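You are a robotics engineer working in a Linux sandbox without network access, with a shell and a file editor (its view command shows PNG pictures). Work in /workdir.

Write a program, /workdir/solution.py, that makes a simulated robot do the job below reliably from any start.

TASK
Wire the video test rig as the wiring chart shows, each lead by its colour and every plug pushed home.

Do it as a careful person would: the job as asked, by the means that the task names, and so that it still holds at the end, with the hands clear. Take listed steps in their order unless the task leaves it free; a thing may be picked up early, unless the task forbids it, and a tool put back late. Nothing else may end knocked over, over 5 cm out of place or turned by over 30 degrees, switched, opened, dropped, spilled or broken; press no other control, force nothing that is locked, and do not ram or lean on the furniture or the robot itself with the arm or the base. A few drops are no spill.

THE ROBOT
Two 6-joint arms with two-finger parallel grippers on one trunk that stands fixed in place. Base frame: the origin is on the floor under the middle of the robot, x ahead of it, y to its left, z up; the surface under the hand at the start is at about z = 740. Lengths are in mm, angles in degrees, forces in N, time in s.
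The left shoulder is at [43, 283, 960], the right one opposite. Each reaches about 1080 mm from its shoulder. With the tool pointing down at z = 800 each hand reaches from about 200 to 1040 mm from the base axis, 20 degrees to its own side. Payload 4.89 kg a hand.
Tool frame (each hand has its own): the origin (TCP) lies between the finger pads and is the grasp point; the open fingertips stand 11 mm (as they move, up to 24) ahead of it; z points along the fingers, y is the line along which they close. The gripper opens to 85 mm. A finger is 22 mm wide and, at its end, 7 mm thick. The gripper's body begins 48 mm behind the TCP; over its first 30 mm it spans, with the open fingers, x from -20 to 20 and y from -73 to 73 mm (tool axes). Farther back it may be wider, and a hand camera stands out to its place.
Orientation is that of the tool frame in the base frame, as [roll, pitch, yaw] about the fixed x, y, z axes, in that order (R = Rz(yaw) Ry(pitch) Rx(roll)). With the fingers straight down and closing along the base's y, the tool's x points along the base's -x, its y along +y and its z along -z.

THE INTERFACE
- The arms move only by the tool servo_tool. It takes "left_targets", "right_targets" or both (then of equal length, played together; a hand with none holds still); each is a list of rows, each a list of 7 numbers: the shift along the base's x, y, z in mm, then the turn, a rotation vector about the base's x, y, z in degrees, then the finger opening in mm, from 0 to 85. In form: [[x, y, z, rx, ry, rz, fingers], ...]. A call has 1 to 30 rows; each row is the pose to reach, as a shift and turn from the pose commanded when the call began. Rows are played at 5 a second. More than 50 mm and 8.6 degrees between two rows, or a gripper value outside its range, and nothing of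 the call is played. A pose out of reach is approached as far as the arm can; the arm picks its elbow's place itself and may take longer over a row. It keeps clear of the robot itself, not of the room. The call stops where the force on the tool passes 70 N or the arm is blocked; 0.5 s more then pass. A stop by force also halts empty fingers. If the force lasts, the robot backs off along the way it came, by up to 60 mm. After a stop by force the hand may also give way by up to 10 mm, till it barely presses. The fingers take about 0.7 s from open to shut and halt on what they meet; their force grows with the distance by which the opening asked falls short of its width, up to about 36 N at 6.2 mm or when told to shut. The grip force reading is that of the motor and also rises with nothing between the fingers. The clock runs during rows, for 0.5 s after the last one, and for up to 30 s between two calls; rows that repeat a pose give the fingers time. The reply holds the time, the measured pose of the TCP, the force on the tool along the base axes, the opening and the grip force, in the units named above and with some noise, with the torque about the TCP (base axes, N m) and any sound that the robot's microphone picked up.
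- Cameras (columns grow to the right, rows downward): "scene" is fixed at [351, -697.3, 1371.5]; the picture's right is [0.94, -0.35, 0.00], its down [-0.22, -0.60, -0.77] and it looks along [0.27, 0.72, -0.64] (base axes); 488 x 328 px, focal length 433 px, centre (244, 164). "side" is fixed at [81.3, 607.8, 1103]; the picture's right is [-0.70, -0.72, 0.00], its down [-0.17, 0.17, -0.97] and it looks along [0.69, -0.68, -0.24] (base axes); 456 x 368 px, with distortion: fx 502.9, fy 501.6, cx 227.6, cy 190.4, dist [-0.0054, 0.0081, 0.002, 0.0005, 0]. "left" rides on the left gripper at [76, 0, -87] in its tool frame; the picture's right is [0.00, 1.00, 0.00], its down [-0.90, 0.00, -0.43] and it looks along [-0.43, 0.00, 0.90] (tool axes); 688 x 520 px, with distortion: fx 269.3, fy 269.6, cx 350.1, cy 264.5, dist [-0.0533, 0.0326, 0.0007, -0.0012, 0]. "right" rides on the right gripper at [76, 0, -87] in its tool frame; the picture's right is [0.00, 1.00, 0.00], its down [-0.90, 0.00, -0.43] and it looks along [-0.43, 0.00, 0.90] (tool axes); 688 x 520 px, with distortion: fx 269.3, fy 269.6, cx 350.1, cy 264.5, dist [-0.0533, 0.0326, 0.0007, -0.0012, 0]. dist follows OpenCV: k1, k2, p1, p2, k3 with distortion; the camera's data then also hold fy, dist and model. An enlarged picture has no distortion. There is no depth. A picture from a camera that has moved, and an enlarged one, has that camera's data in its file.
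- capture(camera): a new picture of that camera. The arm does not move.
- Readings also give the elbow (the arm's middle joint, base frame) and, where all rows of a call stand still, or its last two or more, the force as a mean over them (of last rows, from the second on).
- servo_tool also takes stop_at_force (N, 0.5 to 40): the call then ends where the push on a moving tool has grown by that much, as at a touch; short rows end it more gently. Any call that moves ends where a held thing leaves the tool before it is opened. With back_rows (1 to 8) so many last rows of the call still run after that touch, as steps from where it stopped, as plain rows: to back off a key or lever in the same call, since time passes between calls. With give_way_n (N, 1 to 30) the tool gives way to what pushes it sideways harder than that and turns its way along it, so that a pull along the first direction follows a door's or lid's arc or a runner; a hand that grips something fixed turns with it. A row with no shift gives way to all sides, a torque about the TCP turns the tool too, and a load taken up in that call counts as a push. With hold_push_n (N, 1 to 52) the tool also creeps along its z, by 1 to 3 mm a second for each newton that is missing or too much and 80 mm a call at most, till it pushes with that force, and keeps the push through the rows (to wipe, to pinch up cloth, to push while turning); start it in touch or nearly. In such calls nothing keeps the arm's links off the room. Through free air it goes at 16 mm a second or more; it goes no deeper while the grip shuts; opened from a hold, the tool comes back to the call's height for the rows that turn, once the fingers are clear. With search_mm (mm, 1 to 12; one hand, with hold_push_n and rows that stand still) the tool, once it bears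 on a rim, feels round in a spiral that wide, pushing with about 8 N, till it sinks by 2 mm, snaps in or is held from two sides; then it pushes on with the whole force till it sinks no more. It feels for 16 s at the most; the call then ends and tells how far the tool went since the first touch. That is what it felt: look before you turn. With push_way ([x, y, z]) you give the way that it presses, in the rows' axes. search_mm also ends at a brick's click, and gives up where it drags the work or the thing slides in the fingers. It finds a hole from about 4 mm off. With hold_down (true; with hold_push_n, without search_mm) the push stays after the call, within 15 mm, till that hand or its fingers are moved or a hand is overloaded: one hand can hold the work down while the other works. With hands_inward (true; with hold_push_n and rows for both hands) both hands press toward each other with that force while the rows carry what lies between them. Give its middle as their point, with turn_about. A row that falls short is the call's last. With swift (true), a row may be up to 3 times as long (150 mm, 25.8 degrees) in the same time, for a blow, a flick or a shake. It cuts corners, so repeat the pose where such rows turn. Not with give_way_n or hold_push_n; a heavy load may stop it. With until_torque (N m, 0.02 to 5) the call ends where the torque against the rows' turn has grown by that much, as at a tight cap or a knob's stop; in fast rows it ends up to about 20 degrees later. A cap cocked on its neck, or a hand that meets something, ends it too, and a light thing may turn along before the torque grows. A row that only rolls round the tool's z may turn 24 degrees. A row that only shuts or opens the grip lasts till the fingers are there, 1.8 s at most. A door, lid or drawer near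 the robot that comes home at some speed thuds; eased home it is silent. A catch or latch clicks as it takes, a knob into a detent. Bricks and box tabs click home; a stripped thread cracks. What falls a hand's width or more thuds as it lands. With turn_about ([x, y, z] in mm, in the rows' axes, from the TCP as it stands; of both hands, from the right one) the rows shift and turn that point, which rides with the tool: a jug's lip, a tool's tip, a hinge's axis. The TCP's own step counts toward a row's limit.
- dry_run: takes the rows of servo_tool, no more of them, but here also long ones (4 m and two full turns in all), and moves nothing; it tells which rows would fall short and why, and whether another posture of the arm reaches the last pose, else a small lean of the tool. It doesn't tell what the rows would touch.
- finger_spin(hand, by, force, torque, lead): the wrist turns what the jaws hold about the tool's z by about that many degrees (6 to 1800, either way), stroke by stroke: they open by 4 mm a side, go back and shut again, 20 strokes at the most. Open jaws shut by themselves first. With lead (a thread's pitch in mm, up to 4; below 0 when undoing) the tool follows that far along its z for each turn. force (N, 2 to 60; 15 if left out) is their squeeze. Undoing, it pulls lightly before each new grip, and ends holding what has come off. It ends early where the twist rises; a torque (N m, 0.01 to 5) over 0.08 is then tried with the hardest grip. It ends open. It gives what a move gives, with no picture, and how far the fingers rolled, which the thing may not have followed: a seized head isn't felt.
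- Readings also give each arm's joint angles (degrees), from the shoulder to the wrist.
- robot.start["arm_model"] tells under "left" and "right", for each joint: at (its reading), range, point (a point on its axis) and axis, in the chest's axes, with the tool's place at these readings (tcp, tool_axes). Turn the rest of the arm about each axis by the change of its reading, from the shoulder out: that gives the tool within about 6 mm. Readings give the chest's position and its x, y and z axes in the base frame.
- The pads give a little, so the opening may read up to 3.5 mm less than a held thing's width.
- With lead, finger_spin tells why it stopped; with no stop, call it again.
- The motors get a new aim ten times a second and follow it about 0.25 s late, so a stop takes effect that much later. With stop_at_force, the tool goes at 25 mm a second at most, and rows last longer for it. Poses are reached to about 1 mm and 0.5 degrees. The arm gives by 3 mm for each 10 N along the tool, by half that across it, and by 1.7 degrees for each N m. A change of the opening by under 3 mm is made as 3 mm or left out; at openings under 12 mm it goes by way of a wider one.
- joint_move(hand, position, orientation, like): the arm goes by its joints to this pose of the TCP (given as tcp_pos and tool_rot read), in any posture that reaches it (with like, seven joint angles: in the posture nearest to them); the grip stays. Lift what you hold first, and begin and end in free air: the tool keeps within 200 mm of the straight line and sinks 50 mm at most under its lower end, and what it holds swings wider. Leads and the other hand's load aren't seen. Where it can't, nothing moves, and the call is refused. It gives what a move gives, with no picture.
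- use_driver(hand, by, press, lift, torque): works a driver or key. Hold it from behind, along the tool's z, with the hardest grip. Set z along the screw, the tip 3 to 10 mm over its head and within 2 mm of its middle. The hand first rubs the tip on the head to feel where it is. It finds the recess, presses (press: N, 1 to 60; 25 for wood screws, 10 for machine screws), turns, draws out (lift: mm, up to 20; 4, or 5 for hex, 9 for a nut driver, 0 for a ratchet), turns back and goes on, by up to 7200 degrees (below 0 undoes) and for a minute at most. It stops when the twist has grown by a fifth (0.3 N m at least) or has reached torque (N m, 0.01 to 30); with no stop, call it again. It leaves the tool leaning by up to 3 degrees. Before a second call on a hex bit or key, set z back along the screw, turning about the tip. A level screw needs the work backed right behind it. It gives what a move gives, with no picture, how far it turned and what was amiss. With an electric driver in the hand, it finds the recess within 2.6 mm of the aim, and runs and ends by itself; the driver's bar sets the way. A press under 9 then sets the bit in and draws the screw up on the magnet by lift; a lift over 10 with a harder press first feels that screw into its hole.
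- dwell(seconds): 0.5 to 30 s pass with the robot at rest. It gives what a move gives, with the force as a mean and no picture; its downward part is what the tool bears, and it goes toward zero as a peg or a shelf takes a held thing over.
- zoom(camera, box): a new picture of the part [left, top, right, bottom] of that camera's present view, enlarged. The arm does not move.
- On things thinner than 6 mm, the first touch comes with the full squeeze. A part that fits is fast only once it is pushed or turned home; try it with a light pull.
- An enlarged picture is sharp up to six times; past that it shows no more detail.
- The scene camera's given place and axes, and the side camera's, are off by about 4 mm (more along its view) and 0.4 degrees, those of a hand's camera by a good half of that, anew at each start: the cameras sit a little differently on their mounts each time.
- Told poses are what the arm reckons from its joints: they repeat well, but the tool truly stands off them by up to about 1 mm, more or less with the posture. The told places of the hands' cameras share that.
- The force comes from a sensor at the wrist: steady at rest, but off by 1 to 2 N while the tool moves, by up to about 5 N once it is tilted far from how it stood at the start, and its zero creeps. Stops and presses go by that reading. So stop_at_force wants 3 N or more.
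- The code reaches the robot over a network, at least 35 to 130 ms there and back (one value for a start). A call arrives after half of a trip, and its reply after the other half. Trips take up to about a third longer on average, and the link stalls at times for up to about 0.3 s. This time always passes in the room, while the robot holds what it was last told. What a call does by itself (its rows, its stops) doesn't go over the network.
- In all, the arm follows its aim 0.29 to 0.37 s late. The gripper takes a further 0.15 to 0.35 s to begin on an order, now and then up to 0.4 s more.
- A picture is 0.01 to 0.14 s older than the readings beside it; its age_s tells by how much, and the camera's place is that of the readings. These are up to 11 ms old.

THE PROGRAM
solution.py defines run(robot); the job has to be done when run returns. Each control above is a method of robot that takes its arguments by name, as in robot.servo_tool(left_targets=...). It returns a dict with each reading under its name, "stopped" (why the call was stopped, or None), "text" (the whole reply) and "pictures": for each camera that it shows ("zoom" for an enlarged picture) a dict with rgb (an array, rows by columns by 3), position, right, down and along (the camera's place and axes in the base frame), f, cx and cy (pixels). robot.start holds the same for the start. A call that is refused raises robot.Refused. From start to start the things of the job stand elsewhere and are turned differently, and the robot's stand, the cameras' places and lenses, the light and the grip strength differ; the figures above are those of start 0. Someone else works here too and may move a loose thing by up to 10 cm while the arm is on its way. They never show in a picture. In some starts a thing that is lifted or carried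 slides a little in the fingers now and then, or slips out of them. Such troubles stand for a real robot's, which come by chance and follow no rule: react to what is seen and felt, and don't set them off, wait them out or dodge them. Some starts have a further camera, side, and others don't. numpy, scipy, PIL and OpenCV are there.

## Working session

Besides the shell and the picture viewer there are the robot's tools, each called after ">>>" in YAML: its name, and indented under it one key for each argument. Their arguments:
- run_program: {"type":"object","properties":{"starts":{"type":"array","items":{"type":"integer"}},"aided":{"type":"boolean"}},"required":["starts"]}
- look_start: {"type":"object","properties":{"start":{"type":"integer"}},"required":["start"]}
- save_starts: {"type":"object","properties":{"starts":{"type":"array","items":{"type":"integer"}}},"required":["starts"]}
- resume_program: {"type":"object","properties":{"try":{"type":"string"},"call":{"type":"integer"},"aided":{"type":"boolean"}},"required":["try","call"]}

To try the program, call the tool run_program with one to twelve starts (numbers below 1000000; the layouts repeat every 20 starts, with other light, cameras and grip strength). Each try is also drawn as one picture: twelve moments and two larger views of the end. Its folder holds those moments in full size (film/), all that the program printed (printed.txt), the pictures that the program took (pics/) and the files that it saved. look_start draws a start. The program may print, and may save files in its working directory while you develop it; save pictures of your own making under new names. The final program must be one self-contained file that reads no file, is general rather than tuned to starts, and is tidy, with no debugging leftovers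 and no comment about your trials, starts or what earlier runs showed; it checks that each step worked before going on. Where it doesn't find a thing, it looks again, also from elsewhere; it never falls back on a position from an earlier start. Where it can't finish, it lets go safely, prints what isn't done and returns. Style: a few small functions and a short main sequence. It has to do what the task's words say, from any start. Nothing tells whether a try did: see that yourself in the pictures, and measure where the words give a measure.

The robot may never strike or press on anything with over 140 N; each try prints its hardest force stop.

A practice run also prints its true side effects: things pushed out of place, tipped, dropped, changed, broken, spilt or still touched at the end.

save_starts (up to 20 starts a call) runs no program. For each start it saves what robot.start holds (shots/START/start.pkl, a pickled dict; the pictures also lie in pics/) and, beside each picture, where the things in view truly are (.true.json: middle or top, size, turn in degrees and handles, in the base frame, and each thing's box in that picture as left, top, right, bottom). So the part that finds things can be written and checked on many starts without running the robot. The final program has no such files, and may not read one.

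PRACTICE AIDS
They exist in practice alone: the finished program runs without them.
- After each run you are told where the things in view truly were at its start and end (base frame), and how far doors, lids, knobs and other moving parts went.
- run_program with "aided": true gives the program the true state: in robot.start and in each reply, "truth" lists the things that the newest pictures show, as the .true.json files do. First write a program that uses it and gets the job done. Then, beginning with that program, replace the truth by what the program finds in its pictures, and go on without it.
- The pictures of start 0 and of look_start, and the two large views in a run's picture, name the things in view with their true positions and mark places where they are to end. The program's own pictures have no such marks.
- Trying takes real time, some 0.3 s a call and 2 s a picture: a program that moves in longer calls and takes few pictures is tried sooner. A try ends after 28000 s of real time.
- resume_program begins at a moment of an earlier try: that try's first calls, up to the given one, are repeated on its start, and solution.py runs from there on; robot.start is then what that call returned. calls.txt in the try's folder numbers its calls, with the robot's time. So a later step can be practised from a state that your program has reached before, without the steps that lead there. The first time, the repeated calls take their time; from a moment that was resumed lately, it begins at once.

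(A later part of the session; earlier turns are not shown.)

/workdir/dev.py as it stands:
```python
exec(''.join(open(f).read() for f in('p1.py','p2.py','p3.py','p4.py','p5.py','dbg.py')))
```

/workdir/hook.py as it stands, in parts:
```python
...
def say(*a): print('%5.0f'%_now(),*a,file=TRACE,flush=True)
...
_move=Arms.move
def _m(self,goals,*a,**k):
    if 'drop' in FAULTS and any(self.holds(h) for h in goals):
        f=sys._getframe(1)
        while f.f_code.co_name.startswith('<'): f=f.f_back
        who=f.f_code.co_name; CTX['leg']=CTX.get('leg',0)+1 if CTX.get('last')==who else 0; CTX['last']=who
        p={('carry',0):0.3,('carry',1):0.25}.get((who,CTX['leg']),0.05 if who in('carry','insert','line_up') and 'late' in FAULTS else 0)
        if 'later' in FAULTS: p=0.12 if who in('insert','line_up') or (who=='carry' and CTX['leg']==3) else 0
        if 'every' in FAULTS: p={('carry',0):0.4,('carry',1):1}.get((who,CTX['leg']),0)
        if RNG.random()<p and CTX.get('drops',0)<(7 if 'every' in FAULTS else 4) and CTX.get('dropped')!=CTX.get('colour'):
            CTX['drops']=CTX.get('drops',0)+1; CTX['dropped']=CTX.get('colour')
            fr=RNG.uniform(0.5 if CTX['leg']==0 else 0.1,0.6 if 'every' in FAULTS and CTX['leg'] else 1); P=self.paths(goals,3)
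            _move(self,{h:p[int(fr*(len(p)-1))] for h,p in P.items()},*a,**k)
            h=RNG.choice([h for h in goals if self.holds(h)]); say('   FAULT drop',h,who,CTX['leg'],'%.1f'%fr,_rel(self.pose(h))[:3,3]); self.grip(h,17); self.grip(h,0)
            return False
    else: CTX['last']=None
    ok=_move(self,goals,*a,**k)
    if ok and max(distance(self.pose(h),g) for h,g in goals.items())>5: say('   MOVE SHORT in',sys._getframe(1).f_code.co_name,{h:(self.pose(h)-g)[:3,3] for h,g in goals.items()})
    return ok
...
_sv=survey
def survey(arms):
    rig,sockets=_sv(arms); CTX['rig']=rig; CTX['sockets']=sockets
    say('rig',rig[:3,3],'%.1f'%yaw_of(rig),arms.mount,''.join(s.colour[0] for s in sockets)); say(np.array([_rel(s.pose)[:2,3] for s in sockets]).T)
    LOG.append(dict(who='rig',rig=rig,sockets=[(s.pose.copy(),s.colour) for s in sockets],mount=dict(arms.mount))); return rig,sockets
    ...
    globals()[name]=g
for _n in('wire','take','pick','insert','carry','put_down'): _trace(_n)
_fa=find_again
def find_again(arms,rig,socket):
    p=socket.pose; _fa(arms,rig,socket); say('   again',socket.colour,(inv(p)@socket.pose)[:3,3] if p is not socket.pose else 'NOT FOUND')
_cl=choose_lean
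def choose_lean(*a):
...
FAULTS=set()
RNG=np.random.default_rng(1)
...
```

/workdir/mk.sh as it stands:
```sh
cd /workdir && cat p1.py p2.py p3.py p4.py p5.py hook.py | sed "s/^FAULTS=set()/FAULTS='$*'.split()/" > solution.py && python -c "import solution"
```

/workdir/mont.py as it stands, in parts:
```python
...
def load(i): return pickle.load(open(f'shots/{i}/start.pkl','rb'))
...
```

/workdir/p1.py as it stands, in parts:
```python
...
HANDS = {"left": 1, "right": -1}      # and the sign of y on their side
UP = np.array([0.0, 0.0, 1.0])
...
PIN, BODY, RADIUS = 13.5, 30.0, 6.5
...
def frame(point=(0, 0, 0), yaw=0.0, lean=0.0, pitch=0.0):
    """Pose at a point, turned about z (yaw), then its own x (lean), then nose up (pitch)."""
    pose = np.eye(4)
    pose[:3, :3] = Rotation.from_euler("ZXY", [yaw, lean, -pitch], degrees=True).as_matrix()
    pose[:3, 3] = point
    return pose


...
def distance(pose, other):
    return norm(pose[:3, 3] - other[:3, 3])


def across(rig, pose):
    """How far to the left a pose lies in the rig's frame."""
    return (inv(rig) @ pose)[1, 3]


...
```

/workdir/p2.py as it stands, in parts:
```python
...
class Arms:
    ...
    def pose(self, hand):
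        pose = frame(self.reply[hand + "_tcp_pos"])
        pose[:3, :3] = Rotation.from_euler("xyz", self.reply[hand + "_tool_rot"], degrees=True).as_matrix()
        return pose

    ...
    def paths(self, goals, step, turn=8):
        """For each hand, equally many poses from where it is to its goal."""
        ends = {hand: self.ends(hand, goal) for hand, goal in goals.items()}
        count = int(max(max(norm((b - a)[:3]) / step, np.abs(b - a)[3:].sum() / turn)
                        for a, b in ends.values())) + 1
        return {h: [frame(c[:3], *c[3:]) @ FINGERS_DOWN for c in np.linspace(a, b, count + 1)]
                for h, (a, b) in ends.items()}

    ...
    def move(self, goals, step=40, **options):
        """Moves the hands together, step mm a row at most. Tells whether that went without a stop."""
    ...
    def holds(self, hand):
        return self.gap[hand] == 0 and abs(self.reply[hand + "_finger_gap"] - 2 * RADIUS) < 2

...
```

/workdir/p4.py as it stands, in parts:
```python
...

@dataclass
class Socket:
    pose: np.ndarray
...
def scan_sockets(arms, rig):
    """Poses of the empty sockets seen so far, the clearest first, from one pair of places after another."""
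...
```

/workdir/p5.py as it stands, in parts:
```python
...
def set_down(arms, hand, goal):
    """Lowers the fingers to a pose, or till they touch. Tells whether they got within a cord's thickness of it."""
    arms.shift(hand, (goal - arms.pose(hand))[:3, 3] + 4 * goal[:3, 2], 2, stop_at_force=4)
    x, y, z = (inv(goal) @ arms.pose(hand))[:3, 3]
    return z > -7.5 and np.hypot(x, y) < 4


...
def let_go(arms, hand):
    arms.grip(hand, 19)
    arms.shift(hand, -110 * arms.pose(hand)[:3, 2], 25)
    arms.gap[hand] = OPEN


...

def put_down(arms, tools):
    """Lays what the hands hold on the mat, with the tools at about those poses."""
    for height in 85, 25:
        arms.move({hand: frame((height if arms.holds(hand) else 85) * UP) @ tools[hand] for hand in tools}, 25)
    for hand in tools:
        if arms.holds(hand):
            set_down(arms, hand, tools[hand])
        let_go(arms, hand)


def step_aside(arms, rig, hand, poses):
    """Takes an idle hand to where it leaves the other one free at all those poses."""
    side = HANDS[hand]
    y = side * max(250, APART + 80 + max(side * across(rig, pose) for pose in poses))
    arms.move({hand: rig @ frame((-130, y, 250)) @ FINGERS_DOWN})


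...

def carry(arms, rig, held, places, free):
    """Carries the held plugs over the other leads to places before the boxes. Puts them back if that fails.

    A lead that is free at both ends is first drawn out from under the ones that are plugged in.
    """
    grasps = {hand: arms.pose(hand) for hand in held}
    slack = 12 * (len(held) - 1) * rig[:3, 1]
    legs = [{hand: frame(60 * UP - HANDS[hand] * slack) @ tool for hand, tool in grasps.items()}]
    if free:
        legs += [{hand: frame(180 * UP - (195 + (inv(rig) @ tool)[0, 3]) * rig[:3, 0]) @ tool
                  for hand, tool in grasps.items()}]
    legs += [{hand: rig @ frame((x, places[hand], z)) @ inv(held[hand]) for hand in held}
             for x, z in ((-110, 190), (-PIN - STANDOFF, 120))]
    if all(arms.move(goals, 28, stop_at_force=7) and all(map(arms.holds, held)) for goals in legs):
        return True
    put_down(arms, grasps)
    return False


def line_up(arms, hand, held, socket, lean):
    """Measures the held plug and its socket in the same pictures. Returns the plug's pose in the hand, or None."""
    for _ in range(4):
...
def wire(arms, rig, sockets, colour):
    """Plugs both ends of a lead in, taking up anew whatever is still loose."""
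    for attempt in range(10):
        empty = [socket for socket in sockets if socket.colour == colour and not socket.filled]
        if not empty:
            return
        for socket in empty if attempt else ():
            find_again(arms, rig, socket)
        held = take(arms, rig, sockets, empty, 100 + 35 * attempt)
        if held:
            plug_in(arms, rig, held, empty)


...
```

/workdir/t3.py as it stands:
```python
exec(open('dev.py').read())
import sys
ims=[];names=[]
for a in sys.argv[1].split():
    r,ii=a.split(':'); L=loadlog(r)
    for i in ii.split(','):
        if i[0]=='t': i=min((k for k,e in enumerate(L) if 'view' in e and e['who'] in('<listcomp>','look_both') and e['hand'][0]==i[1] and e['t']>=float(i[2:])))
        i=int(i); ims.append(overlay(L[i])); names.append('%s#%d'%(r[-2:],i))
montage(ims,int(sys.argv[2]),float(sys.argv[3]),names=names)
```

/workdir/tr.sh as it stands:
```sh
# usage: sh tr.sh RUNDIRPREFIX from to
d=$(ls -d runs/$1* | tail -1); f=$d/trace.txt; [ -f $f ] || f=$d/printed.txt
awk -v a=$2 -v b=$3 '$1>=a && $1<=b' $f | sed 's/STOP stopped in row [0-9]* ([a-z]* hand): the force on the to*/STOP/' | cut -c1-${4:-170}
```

View /workdir/v/a.png

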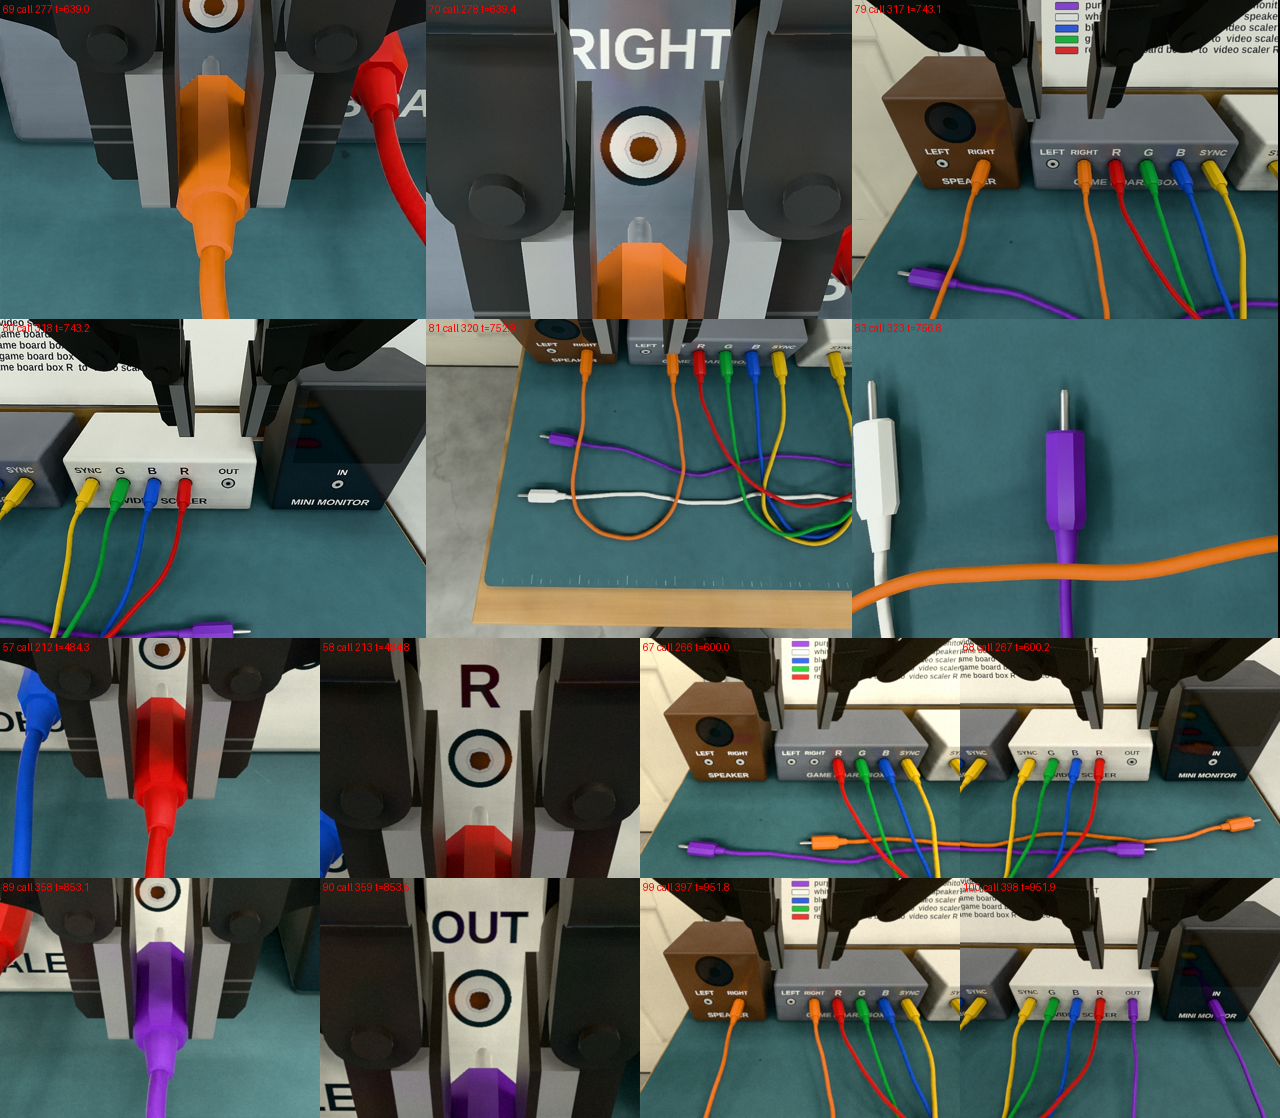

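```bash
cd /workdir; sh tr.sh 040_start248 1170 1480 150 | grep -v "again\|held\|ring" | head -50; cat stats4.py | head -30
```

```text
 1172    press_home r tip [15.   0.6 -0.6] F[-1.3  1.1 -0.8] g12.8 STOP heard: snap
 1176 wire purple
 1176 take 100
 1182 pick purple left
 1184    #491,493 plug purple c0.44 a[85.4 -0.1  3.1] at [-96.  301.8   6. ]
 1184    plan [-17.  -0.] [ 0. -0.] clear 16.1 cords 4.0 | [-21.9  -0. ] [ 0. 14.] clear 14.0 cords -2.2 |
 1201    set_down l [-97.4 284.6  24.1] F[ 0.4 -0.8  2.4] g22.0 STOP
 1204    set_down l [-97.4 280.3  25.9] F[ 0.3 -1.1  1.6] g22.0 STOP
 1206 pick purple right
 1207    #500,502 plug purple c0.57 a[-90.5   0.    0.9] at [-103.9 -191.3    6.2]
 1207    plan [-21.9   0. ] [ 0. 14.] clear 14.2 cords 99.0 | [-21.9   0. ] [ 0. 14.] clear 14.2 cords 99.0 |
 1227    set_down r [-104.1 -169.4   25.7] F[ 1.9 -0.3  0.8] g22.0 STOP
 1229 carry True
 1235    FAULT drop left carry 1 0.3 [-127.   271.6  122.8]
 1236    carry l [-127.7  272.1  122.6] F[ 1.8 -1.6  0.7] g16.7  heard: thud
 1238 put_down
 1248    set_down r [-104.1 -170.    26.1] F[ 1.7 -0.3  0.6] g12.8 STOP
 1252   -> carry False
 1264 take 135
 1277 pick purple left
 1279    #528,530 plug purple c0.46 a[89.1  0.   0.5] at [-152.2  283.3    5.3]
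 1279    plan [-31.3   0. ] [ 0. 25.] clear 56.3 cords -3.2 | [-21.9  -0. ] [ 0. 14.] clear 70.4 cords -9.5 |
 1299    set_down l [-151.9  249.6   32.2] F[ 2.6 -2.1  3.1] g22.0 STOP
 1299    FLANKED
 1302    set_down l [-151.7  260.8   33.5] F[ 3.5 -1.7  4.2] g22.0 STOP
 1303    close_on l [-152.4  261.9   32.3] F[ 6.4 -2.6  6.3] g22.9 
 1305    close_on l [-151.5  262.1   32.6] F[ 8.6 -3.2  6.6] g13.1 
 1305 pick purple right
 1306    #538,540 plug purple c0.56 a[-75.6  -0.    0.7] at [-101.9 -199.5    5.3]
 1306    plan [-21.9  -0. ] [ 0. 14.] clear 27.0 cords 99.0 | [-21.9  -0. ] [ 0. 14.] clear 27.0 cords 99.0 |
 1326    set_down r [-107.4 -178.1   25.7] F[1.5 0.  0.5] g22.0 STOP
 1328 carry True
 1333    carry l [-157.8  252.2  112.7] F[ 4.2 -1.9 -1.2] g13.1 r [-123.  -168.5  106.6] F[ 1.3  0.  -0.5] g12.8 STOP
 1333 put_down
 1339    set_down l [-151.  263.   34.] F[ 1.3 -1.9  1.5] g13.1 STOP
 1346    set_down r [-107.6 -179.4   26.2] F[ 1.8  0.5 -0.2] g12.8 STOP
 1350   -> carry False
 1362 take 170
 1376 pick purple left
 1377    #565,567 plug purple c0.50 a[88.7  0.   1.1] at [-151.5  285.     6.3]
 1377    plan [-21.9   0. ] [ 0. 14.] clear 69.6 cords -3.7 | [-21.9   0. ] [ 0. 14.] clear 69.6 cords -3.7 |
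 1397    set_down l [-151.9  263.1   25.8] F[ 0.6 -2.3  0.9] g22.0 STOP
 1397    FLANKED
 1400    close_on l [-149.9  261.8   37.5] F[ 2.  -5.1 16.2] g0.0 
 1404   -> pick None
 1404 pick purple right
 1406    #575,577 plug purple c0.56 a[-72.1  -0.    0.4] at [-118.4 -201.     5.6]
 1406    plan [-21.9   0. ] [ 0. 14.] clear 46.5 cords 8.9 | [-21.9   0. ] [ 0. 14.] clear 46.5 cords 8.9 |
 1425    set_down r [-124.2 -180.2   25.6] F[1.5 0.3 2. ] g22.0 STOP
 1434    take r [-124.6 -179.9  195.1] F[ 1.6  0.4 -1.5] g12.8 
import sys,glob,re
for d in sorted(glob.glob(f'runs/{sys.argv[1]}*')):
    out=[]; cur=None; blocks=[]
    for l in open(d+'/trace.txt'):
        t=l.split()[0] if l.split() else ''
        m=re.search(r'^ *(\d+) wire (\w+)',l)
        if m: cur=['%s %s:'%(m[1],m[2])]; blocks.append(cur); continue
        if cur is None: continue
        m=re.search(r'^ *(\d+) take',l)
        if m: cur.append('T'+m[1])
        m=re.search(r'FAULT drop (\w)\w+ (\w+) (\d) ?(\S*)',l)
        if m: cur.append('F(%s,%s%s %s)'%m.groups())
        if 'held thing left' in l: cur.append('SLIP')
        m=re.search(r'plug \w+ c(\S+) a\[ *(\S+) .* at \[ *(\S+) +(\S+) +(\S+) *\]',l)
        if m and sum(c[0]=='T' for c in cur)>1: cur.append('@%.0f,%.0f,%.0f/%.0f'%(float(m[3]),float(m[4]),float(m[5]),float(m[2])))
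        m=re.search(r'-> (\w+)',l)
        if m: cur.append('!'+m[1])
        if re.search(r'carry .*STOP$',l.strip()): cur.append('pull')
        if 'snap' in l: cur.append('*')
        m=re.search(r'again \w+ \[(.*)\]',l)
        if m and max(abs(float(x)) for x in m[1].split())>4: cur.append('moved(%s)'%','.join('%.0f'%float(x) for x in m[1].split()[:2]))
        if 'NOT FOUND' in l: cur.append('nf')
    print(d[5:])
    for b in blocks:
        if len(b)>4: print('   ',' '.join(b)[:int(sys.argv[2]) if len(sys.argv)>2 else 400])
```

```bash
cd /workdir; cat > t17.py <<'EOF'
exec(open('dev.py').read())
import glob,sys
rows=[]
for d in sorted(glob.glob('runs/03[3-7]_*')+glob.glob('runs/040_*')):
    try: L=pickle.load(open(d+'/log.pkl','rb'))
    except Exception as e: continue
    S=[e for e in L if e['who']=='servo']; last={}; prev=None
    for e in S:
        if e['by']=='carry' and e['sf'] and prev is not None and prev['by']!='carry':
            rise=min(e['tool'][h][2,3]-last[h]['tool'][h][2,3] for h in e['tool'])
            rows.append((max(last[h]['F'][h][2] for h in e['tool']),bool(e['stop']) and 'force on the tool' in e['stop'],rise,d[5:],e['t'],{h:(np.round(last[h]['F'][h],1).tolist(),np.round(e['F'][h],1).tolist()) for h in e['tool']},e['stop']))
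        for h in e['tool']: last[h]=e
        prev=e
print(len(rows),np.percentile([r[0] for r in rows],[5,50,90,97,100]))
for r in rows:
    if r[1] or r[0]>6: print('%.1f %s rise %.0f %s %.0f'%r[:5],r[5],(r[6] or '')[:32])
EOF
python t17.py
```

```text
516 [0.5  1.55 2.5  3.4  8.4 ]
8.4 True rise 4 034_start201 803 {'left': ([0.1, 0.1, 8.4], [-1.1, 0.2, 3.5]), 'right': ([1.4, -0.7, -1.3], [2.1, -0.9, -1.4])} stopped in row 1 (left hand): th
1.2 True rise -0 034_start209 304 {'left': ([-0.6, 0.2, 1.2], [-0.9, 0.4, 0.4]), 'right': ([0.1, 0.5, 0.8], [-0.3, 0.5, 1.1])} stopped in row 1 (right hand): t
2.8 True rise 1 034_start209 511 {'left': ([-0.6, 0.0, 0.2], [-0.3, 1.4, 0.0]), 'right': ([-0.5, 0.3, 2.8], [-0.4, 0.6, 0.3])} stopped in row 1 (right hand): t
6.2 False rise 34 034_start209 604 {'left': ([-0.1, 0.7, 1.0], [-0.7, 0.7, 0.0]), 'right': ([-2.3, 0.2, 6.2], [0.0, 0.2, -0.5])} 
1.5 True rise 0 034_start209 808 {'left': ([-0.3, -0.1, 1.5], [-0.3, 0.5, 1.4]), 'right': ([0.0, 0.5, 1.5], [-0.1, 0.5, 0.2])} stopped in row 1 (right hand): t
1.1 True rise 0 034_start209 993 {'left': ([0.8, 1.1, 1.1], [0.7, 0.5, 0.7]), 'right': ([-0.2, 0.0, 0.2], [0.0, 0.4, 0.6])} stopped in row 1 (right hand): t
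2.2 True rise -0 035_start229 595 {'left': ([0.9, -0.4, 0.2], [1.3, -0.7, 0.4]), 'right': ([-0.7, 0.7, 2.2], [-3.6, 0.3, 8.1])} stopped in row 1 (right hand): t
4.0 True rise 0 035_start229 1011 {'left': ([-0.7, -0.5, 0.5], [-0.7, -0.4, 0.2]), 'right': ([-1.8, 0.8, 4.0], [-0.9, 0.2, 0.0])} stopped in row 1 (right hand): t
7.0 True rise 9 037_start240 454 {'right': ([-6.6, -4.8, 7.0], [-3.6, 1.3, -2.0])} stopped in row 2 (right hand): t
1.9 True rise 32 037_start240 504 {'right': ([-0.8, 0.0, 1.9], [-3.2, 1.5, -1.7])} stopped in row 3 (right hand): t
6.6 False rise 60 040_start248 1331 {'left': ([8.6, -3.2, 6.6], [2.1, -1.3, -0.1]), 'right': ([1.7, -0.3, 1.1], [0.8, 0.0, -1.2])} 
2.1 True rise -0 040_start249 616 {'left': ([-0.5, -1.1, 2.1], [-0.1, -0.6, 0.5]), 'right': ([0.0, 0.3, 1.0], [0.6, 0.2, 0.5])} stopped in row 1 (right hand): t
```

```bash
cd /workdir; python - <<'EOF'
s=open('p5.py').read()
old=s[s.index('def put_down(arms, tools):'):s.index('def step_aside')]
new='''def put_down(arms, tools, keep=None):
    """Lays what the hands hold on the mat, with the tools at about those poses. One hand may keep its hold."""
    for height in 85, 25:
        arms.move({hand: frame((height if arms.holds(hand) else 85) * UP) @ tools[hand] for hand in tools}, 25)
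    for hand in (hand for hand in tools if hand != keep):
        if arms.holds(hand):
            set_down(arms, hand, tools[hand])
        let_go(arms, hand)


'''
s=s.replace(old,new)
s=s.replace('''def carry(arms, rig, held, places, free):''','''def lay_anew(arms, rig, held, grasps, hand, other):
    """Frees a snagged lead: the other hand puts its end back, and this one draws it out and lays it on top."""
    side = HANDS[hand]
    top, end = (rig @ frame((-130, side * y, z), -side * 90) @ inv(held[hand]) for y, z in ((280, 520), (-200, RADIUS)))
    put_down(arms, grasps, keep=hand)
    step_aside(arms, rig, other, [end])
    put_down(arms, {hand: end if arms.move({hand: top}, stop_at_force=7) else grasps[hand]})


def carry(arms, rig, held, places, free):''')
s=s.replace('''        return True
    put_down(arms, grasps)
    return False
''','''        return True
    if all(hand in held and arms.holds(hand) and distance(arms.pose(hand), grasps[hand]) > 20 for hand in HANDS):
        lay_anew(arms, rig, held, grasps, *sorted(held, key=lambda hand: -HANDS[hand] * places[hand]))
    else:
        put_down(arms, grasps)
    return False
''')
open('p5.py','w').write(s)
h=open('hook.py').read()
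h=h.replace('''        if RNG.random()<p and CTX''','''        if 'purple' in FAULTS: p=float(who=='carry' and CTX['leg']==1 and CTX.get('colour')=='purple')
        if 'snag' in FAULTS and who=='carry' and CTX['leg']==1 and CTX.get('colour')!='blue' and CTX.get('dropped')!=CTX.get('colour') and CTX.get('drops',0)<3 and RNG.random()<0.5:
            CTX['drops']=CTX.get('drops',0)+1; CTX['dropped']=CTX.get('colour'); P=self.paths(goals,3)
            _move(self,{h:p[len(p)//4] for h,p in P.items()},*a,**k); say('   FAULT drop none snag 1'); return False
        if 'snag' in FAULTS: p=0
        if RNG.random()<p and CTX''')
h=h.replace("0.6 if 'every' in FAULTS and CTX['leg'] else 1)","0.6 if ('every' in FAULTS or 'purple' in FAULTS) and CTX['leg'] else 1)")
h=h.replace("h=RNG.choice([h for h in goals if self.holds(h)]); say","h='left' if 'purple' in FAULTS else RNG.choice([h for h in goals if self.holds(h)]); say")
h=h.replace("'carry','put_down'): _trace","'carry','put_down','lay_anew'): _trace")
open('hook.py','w').write(h)
t=open('stats4.py').read().replace("        if 'snap' in l","        if re.search(r'^ *\\d+ lay_anew',l): cur.append('LAY')\n        if 'snap' in l")
open('stats4.py','w').write(t)
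EOF
awk 'length>120' p5.py; cat dev.py | head -5; python mkres.py 040_start248 1252 purple,white 1
```

```text
exec(''.join(open(f).read() for f in('p1.py','p2.py','p3.py','p4.py','p5.py','dbg.py')))
[0, 1, 0, 1, 1, 1, 1, 1, 1, 1, 1, 1, 0, 0]
526 1248.4 s servo_tool
527 1250.1 s servo_tool
528 1251.9 s servo_tool
529 1255.4 s servo_tool
530 1255.5 s zoom
531 1255.6 s zoom
```

>>> resume_program:
  try: "040_start248"
  call: 528
  aided: true

```text
start 248: the program ran to its end; ended at 1897 s after 251 calls; force stops 0; side effects: none; picture: runs/043_start248/film.png
truly, at the start (base frame, mm): video lead middle [689.0, 192.0, 753.0]; jack plug middle [692.0, 424.0, 756.0], turned -69.0 degrees; jack plug middle [685.0, -40.0, 756.0], turned -15.0 degrees; audio lead middle [656.0, 46.0, 753.0]; jack plug middle [659.0, 278.0, 756.0], turned -70.0 degrees; jack plug middle [652.0, -186.0, 756.0], turned -48.0 degrees; video lead middle [627.0, 181.0, 753.0]; jack plug middle [630.0, 413.0, 756.0], turned -70.0 degrees; jack plug middle [623.0, -51.0, 756.0], turned -48.0 degrees; video lead middle [594.0, 61.0, 753.0]; jack plug middle [597.0, 293.0, 756.0], turned -68.0 degrees; jack plug middle [590.0, -171.0, 756.0], turned -26.0 degrees; audio lead middle [565.0, 200.0, 753.0]; jack plug middle [568.0, 431.0, 756.0], turned -40.0 degrees; jack plug middle [561.0, -32.0, 756.0], turned -19.0 degrees; video lead middle [532.0, 50.0, 753.0]
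truly, at the end (base frame, mm): video lead middle [599.0, 106.0, 769.0]; jack plug middle [719.0, 185.0, 792.0], turned 27.0 degrees; jack plug middle [716.0, 21.0, 792.0], turned 118.0 degrees; audio lead middle [616.0, 282.0, 774.0]; jack plug middle [717.0, 384.0, 792.0], turned -72.0 degrees; jack plug middle [720.0, 281.0, 792.0], turned -96.0 degrees; video lead middle [612.0, -94.0, 770.0]; jack plug middle [712.0, -166.0, 792.0], turned -90.0 degrees; jack plug middle [715.0, -55.0, 792.0], turned 109.0 degrees; video lead middle [610.0, 119.0, 778.0]; jack plug middle [719.0, 249.0, 792.0], turned 51.0 degrees; jack plug middle [716.0, -11.0, 792.0], turned -179.0 degrees; audio lead middle [599.0, 371.0, 772.0]; jack plug middle [720.0, 428.0, 792.0], turned -93.0 degrees; jack plug middle [720.0, 313.0, 792.0], turned -91.0 degrees; video lead middle [597.0, 123.0, 770.0]
snapped 14 max gap 4.9
```

```bash
cd /workdir; sh tr.sh 043_start248 1250 1900 150 | grep -v "held\|ring\|press_home\|enter\|set_down" | head -50
```

```text
 1252 wire purple
 1256    again purple [1.5 0.5 0. ]
 1264    again purple [ 1.1 -0.5  0. ]
 1264 take 135
 1278 pick purple left
 1279    #11,13 plug purple c0.44 a[89.   0.   0.3] at [-152.4  283.2    7.1]
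 1279    plan [-31.3   0. ] [ 0. 25.] clear 56.0 cords -3.2 | [-21.9   0. ] [ 0. 14.] clear 70.9 cords -8.1 |
 1300    FLANKED
 1301    close_on l [-152.3  260.3   34.3] F[ 5.  -2.5  4.3] g22.3 
 1304    close_on l [-152.   260.7   32.1] F[ 5.4 -2.   6.3] g22.3 
 1306    close_on l [-150.1  260.4   33.6] F[ 9.7 -3.7  9.3] g12.1 
 1306 pick purple right
 1307    #21,23 plug purple c0.41 a[-75.5  -0.   -1.3] at [ -98.7 -198.3    3.7]
 1307    plan [-21.9   0. ] [ 0. 14.] clear 23.7 cords 99.0 | [-21.9   0. ] [ 0. 14.] clear 23.7 cords 99.0 |
 1329 carry True
 1332 put_down
 1333    put_down l [-149.4  259.4  121.2] F[ 7.5 -1.9 -3. ] g4.0 r [-104.  -177.3  111.5] F[ 1.6  0.2 -0.6] g13.7 
 1335    put_down l [-149.6  260.3  122.2] F[ 7.1 -2.4 -2.7] g4.0 r [-103.2 -177.4   51.6] F[ 2.4 -0.4 -0.5] g13.7 
 1346   -> carry False
 1350    again purple [-0.8 -0.   0. ]
 1358    again purple [-0.8  1.   0. ]
 1358 take 170
 1371 pick purple left
 1373    #46,48 plug purple c0.54 a[89.7 -0.  -0.6] at [-149.3  264.7    5.1]
 1373    plan [-21.9  -0. ] [ 0. 14.] clear 57.6 cords -3.7 | [-21.9  -0. ] [ 0. 14.] clear 57.6 cords -3.7 |
 1392    FLANKED
 1395 pick purple right
 1396    #54,56 plug purple c0.56 a[-55.5  -0.1   1.2] at [ -92.2 -200.8    6.3]
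 1396    plan [-21.9   0. ] [ 0. 14.] clear 35.5 cords 99.0 | [-21.9   0. ] [ 0. 14.] clear 35.5 cords 99.0 |
 1418 carry True
 1437    carry l [-153.3   33.2  210.5] F[ 3.8  1.8 -1.6] g12.8 r [-153.5 -255.7  208. ] F[ 1.8  0.4 -0.5] g12.8 STOP
 1437 lay_anew right left
 1437 put_down
 1474    lay_anew r [-129.8 -301.5  539.4] F[ 0.   1.2 -0.1] g13.1 
 1474 put_down
 1489   -> carry False
 1493    again purple [ 0. -0.  0.]
 1502    again purple [ 0.8 -0.5  0. ]
 1502 take 205
 1515 pick purple left
 1517    #87,89 plug purple c0.52 a[108.5   0.1   3.4] at [-131.3  199.4    7.7]
 1517    plan [-31.9   0. ] [ 0. 14.] clear 21.5 cords 3.1 | [-21.9   0. ] [ 0. 14.] clear 24.3 cords -1.3 |
 1541 pick purple right
 1543    #96,98 plug purple c0.49 a[-62.8  -0.3 -12.6] at [-140.9 -196.7    5.6]
 1543    plan [-6.5  0. ] [ 0. 14.] clear 57.3 cords 5.1 | [-21.3   0. ] [ 0. 14.] clear 62.1 cords -1.9 |
 1566 carry True
 1592 insert right purple
 1624    rock r tip [5.9 0.5 9.4] F[-18.1  -2.4   6.6] g13.1 
 1627    rock r tip [7.1 0.3 3.4] F[-16.8   1.7  -2.5] g13.1 
 1630    rock r tip [10.4  0.6 15.8] F[-18.   -0.7  17.5] g13.1 
```

View /workdir/runs/043_start248/film.png

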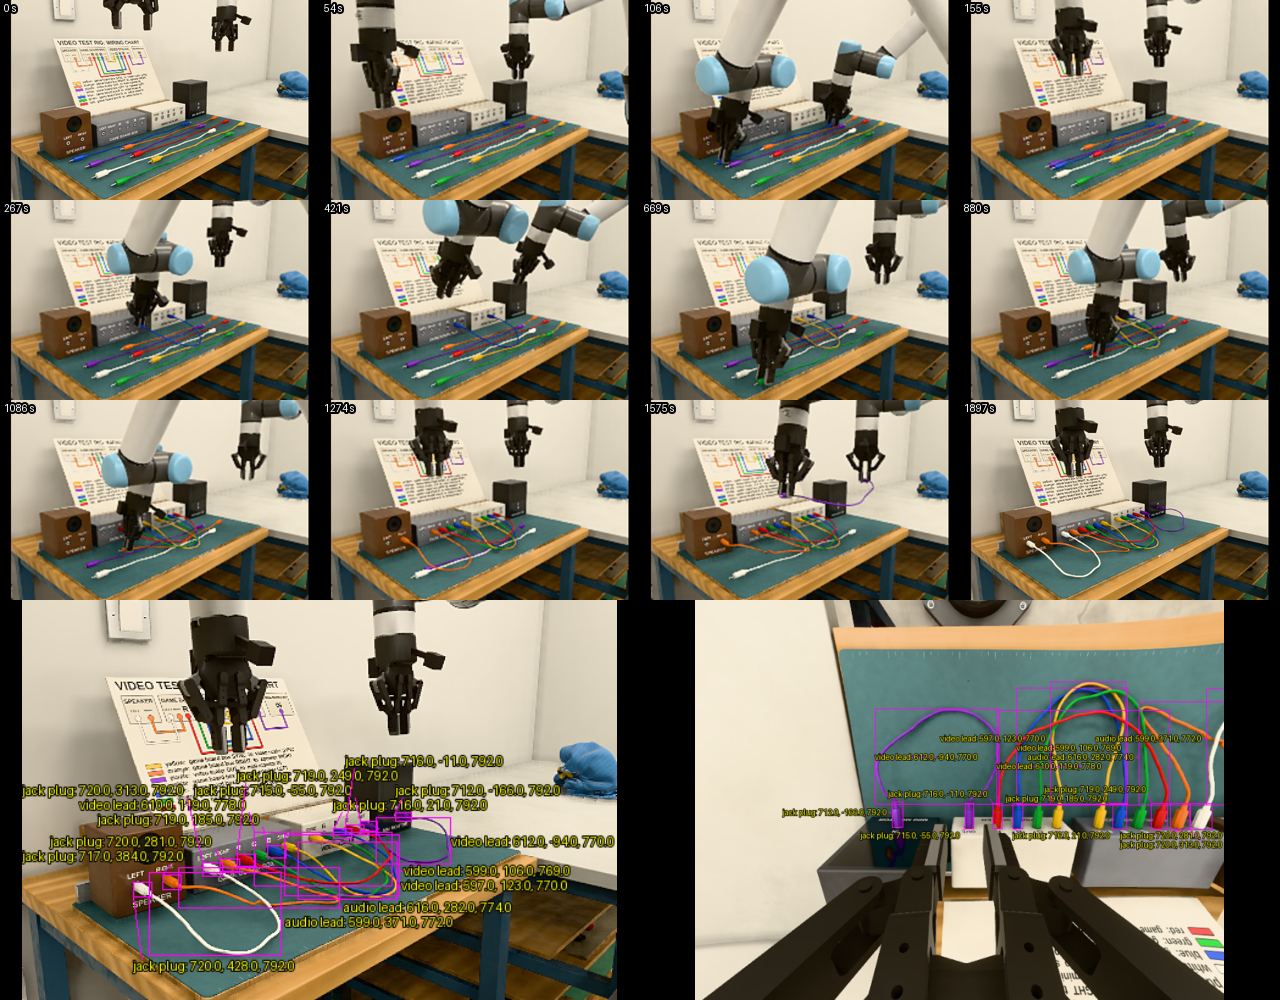

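```bash
cd /workdir; sh tr.sh 043_start248 1540 1900 150 | grep -v "set_down" | head -60; python t3.py "043_start248:83,84,87,96" 4 0.46
```

```text
 1541 pick purple right
 1543    #96,98 plug purple c0.49 a[-62.8  -0.3 -12.6] at [-140.9 -196.7    5.6]
 1543    plan [-6.5  0. ] [ 0. 14.] clear 57.3 cords 5.1 | [-21.3   0. ] [ 0. 14.] clear 62.1 cords -1.9 |
 1566 carry True
 1592 insert right purple
 1595    #111 held purple c0.38 d[-7.4 -0.1 -0.5] a[ 0.1 -0.   2.1]
 1595    #112 ring c0.51 d[ 0.1  0.3 -0.4] at [   0.9 -296.7   41.9]
 1601    enter r tip [-1.1  0.5  1.4] F[-1.5 -0.2  3. ] g13.7 STOP
 1619    enter r tip [3.5 0.2 3.9] F[-2.6 -0.5 -4.5] g13.1  the right tool went since the first touch: [4.9, -0.1, 3.6]
 1621    press_home r tip [4.1 0.4 4.1] F[-1.4 -0.6 -4.1] g13.1 STOP
 1624    rock r tip [5.9 0.5 9.4] F[-18.1  -2.4   6.6] g13.1 
 1627    rock r tip [7.1 0.3 3.4] F[-16.8   1.7  -2.5] g13.1 
 1630    rock r tip [10.4  0.6 15.8] F[-18.   -0.7  17.5] g13.1 
 1633    rock r tip [9.6 1.  4.2] F[-16.    3.   -2.4] g12.8 
 1636    MOVE SHORT in press_home {'right': array([ 5.4, -0.8,  2.6])}
 1642    press_home r tip [10.1  0.4  7.8] F[-1.5  1.9  1. ] g13.1 STOP heard: snap
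 1648 insert left purple
 1651    #132 held purple c0.35 d[ 1.9 -0.1  3.2] a[-0.2  0.  11.2]
 1651    #133 ring c0.51 d[ 0.   0.3 -0.5] at [   0.8 -184.2   41.8]
 1659    enter l tip [ 9.1  0.2 -1. ] F[-0.4 -0.5  0.7] g12.8 STOP
 1663    press_home l tip [15.2 -0.1 -1.3] F[-2.5 -1.8  0.6] g12.8 STOP heard: snap
 1666 wire white
 1666 take 100
 1673 pick white left
 1674    #145,147 plug white c0.54 a[88.9 -0.  -0.8] at [-158.7  321.     6.3]
 1674    plan [-21.9   0. ] [ 0. 14.] clear 71.1 cords 99.0 | [-21.9   0. ] [ 0. 14.] clear 71.1 cords 99.0 |
 1696 pick white right
 1697    #152,154 plug white c0.56 a[-92.7   0.    0.3] at [-173.4 -171.5    5.6]
 1697    plan [-41.9   0. ] [ 0. 14.] clear 71.2 cords 4.0 | [-21.9  -0. ] [ 0. 14.] clear 72.7 cords -5.5 |
 1723 carry True
 1748 insert left white
 1751    #167 held white c0.49 d[-0.5 -0.1 -0.7] a[-0.1  0.   0.5]
 1751    #168 ring c0.26 d[ 6.   7.4 -6.6] at [  6.5 304.4  35.7]
 1752    #170 held white c0.51 d[ 0.1  0.  -0.1] a[-0.1  0.   0.1]
 1752    #171 ring c0.30 d[-0.9  0.2  0.6] at [  5.6 304.6  36.3]
 1755    enter l tip [-8.7  0.5  0. ] F[-7.5 -0.4  2.6] g12.8 
 1756    enter l tip [-5.7  1.  -0.6] F[-18.2   2.1   3.4] g12.8 
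 1758    enter l tip [-5.5  0.7 -1. ] F[-1.3 -0.8  0.9] g12.8 STOP
 1760    #178 held white c0.51 d[-1.1 -0.1 -0.3] a[-0.2  0.   1.6]
 1760    #179 ring c0.45 d[-0.8  0.2  1.9] at [  4.7 304.8  38.2]
 1764    enter l tip [-5.7 -0.  -0.2] F[-9.2 -0.5  2.3] g12.8 
 1766    enter l tip [-5.7 -0.   0. ] F[-2.   0.1  1.3] g12.8 STOP
 1768    #186 held white c0.51 d[-1.  -0.1 -0.3] a[-0.3  0.   1.8]
 1768    #187 ring c0.49 d[-0.9  0.3  0.8] at [  3.9 305.1  39. ]
 1774    enter l tip [-4.8 -0.1 -0.7] F[-0.8 -0.9  0.7] g12.8 STOP
 1775 put_down
 1785   -> insert False
 1787 insert right white
 1787    lean 16
 1790    #201 held white c0.49 d[-1.4 -0.2 -0.1] a[-0.1  0.   0.4]
 1790    #202 ring c0.49 d[1.3 0.1 0.5] at [  0.8 183.1  42.8]
 1799    enter r tip [10.5  0.1 -0.7] F[ 0.2  0.6 -2.2] g12.8 STOP
 1803    press_home r tip [15.6  0.2 -0.6] F[-1.2  0.1 -0.1] g12.8 STOP heard: snap
 1809    again white [-4.6 -1.6  3.3]
 1809 take 135
 1822 pick white left
 1824    #218,220 plug white c0.54 a[27.4 -0.  -1.4] at [-102.1  323.7    5.4]
 1824    plan [-21.9  -0. ] [ 0. 14.] clear 58.9 cords 14.7 | [-21.9  -0. ] [ 0. 14.] clear 58.9 cords 14.7 |
 1845 carry False
 1859 insert left whiteTraceback (most recent call last):
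  File "/workdir/t3.py", line 8, in <module>
    i=int(i); ims.append(overlay(L[i])); names.append('%s#%d'%(r[-2:],i))
                         ~~~~~~~^^^^^^
  File "<string>", line 949, in overlay
  File "<string>", line 963, in __missing__
  File "<string>", line 962, in __missing__
KeyError: 'pic'
```

```bash
cd /workdir; cp p4.py p4_v3.py; python - <<'EOF'
s=open('p4.py').read()
old=s[s.index('def find_again'):s.index('def survey')]
new='''def find_again(arms, rig, sockets):
    """Takes note of where the empty sockets are now, in case a box has shifted."""
    sought = [socket for socket in sockets if not socket.filled]
    for poses in scan_sockets(arms, rig):
        for pose, socket in product(poses, sought):
            if socket in sought and abs(across(socket.pose, pose)) < 15 and distance(socket.pose, pose) < 40:
                socket.pose = pose
                sought.remove(socket)
        if not sought:
            return


'''
s=s.replace(old,new).replace('@dataclass\nclass Socket','@dataclass(eq=False)\nclass Socket')
open('p4.py','w').write(s)
s=open('p5.py').read()
s=s.replace('''        for socket in empty if attempt else ():
            find_again(arms, rig, socket)
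''','''        if attempt:
            find_again(arms, rig, sockets)
''')
open('p5.py','w').write(s)
h=open('hook.py').read()
old=h[h.index('def find_again'):h.index('_cl=choose_lean')]
h=h.replace(old,'''def find_again(arms,rig,sockets):
    P=[s.pose for s in sockets]; _fa(arms,rig,sockets)
    for p,s in zip(P,sockets):
        if not s.filled and (p is s.pose or distance(p,s.pose)>2.5): say('   again',s.colour,(inv(p)@s.pose)[:3,3] if p is not s.pose else 'NOT FOUND')
''')
open('hook.py','w').write(h)
EOF
sh mk.sh drop purple
```

```text
(no output)
```

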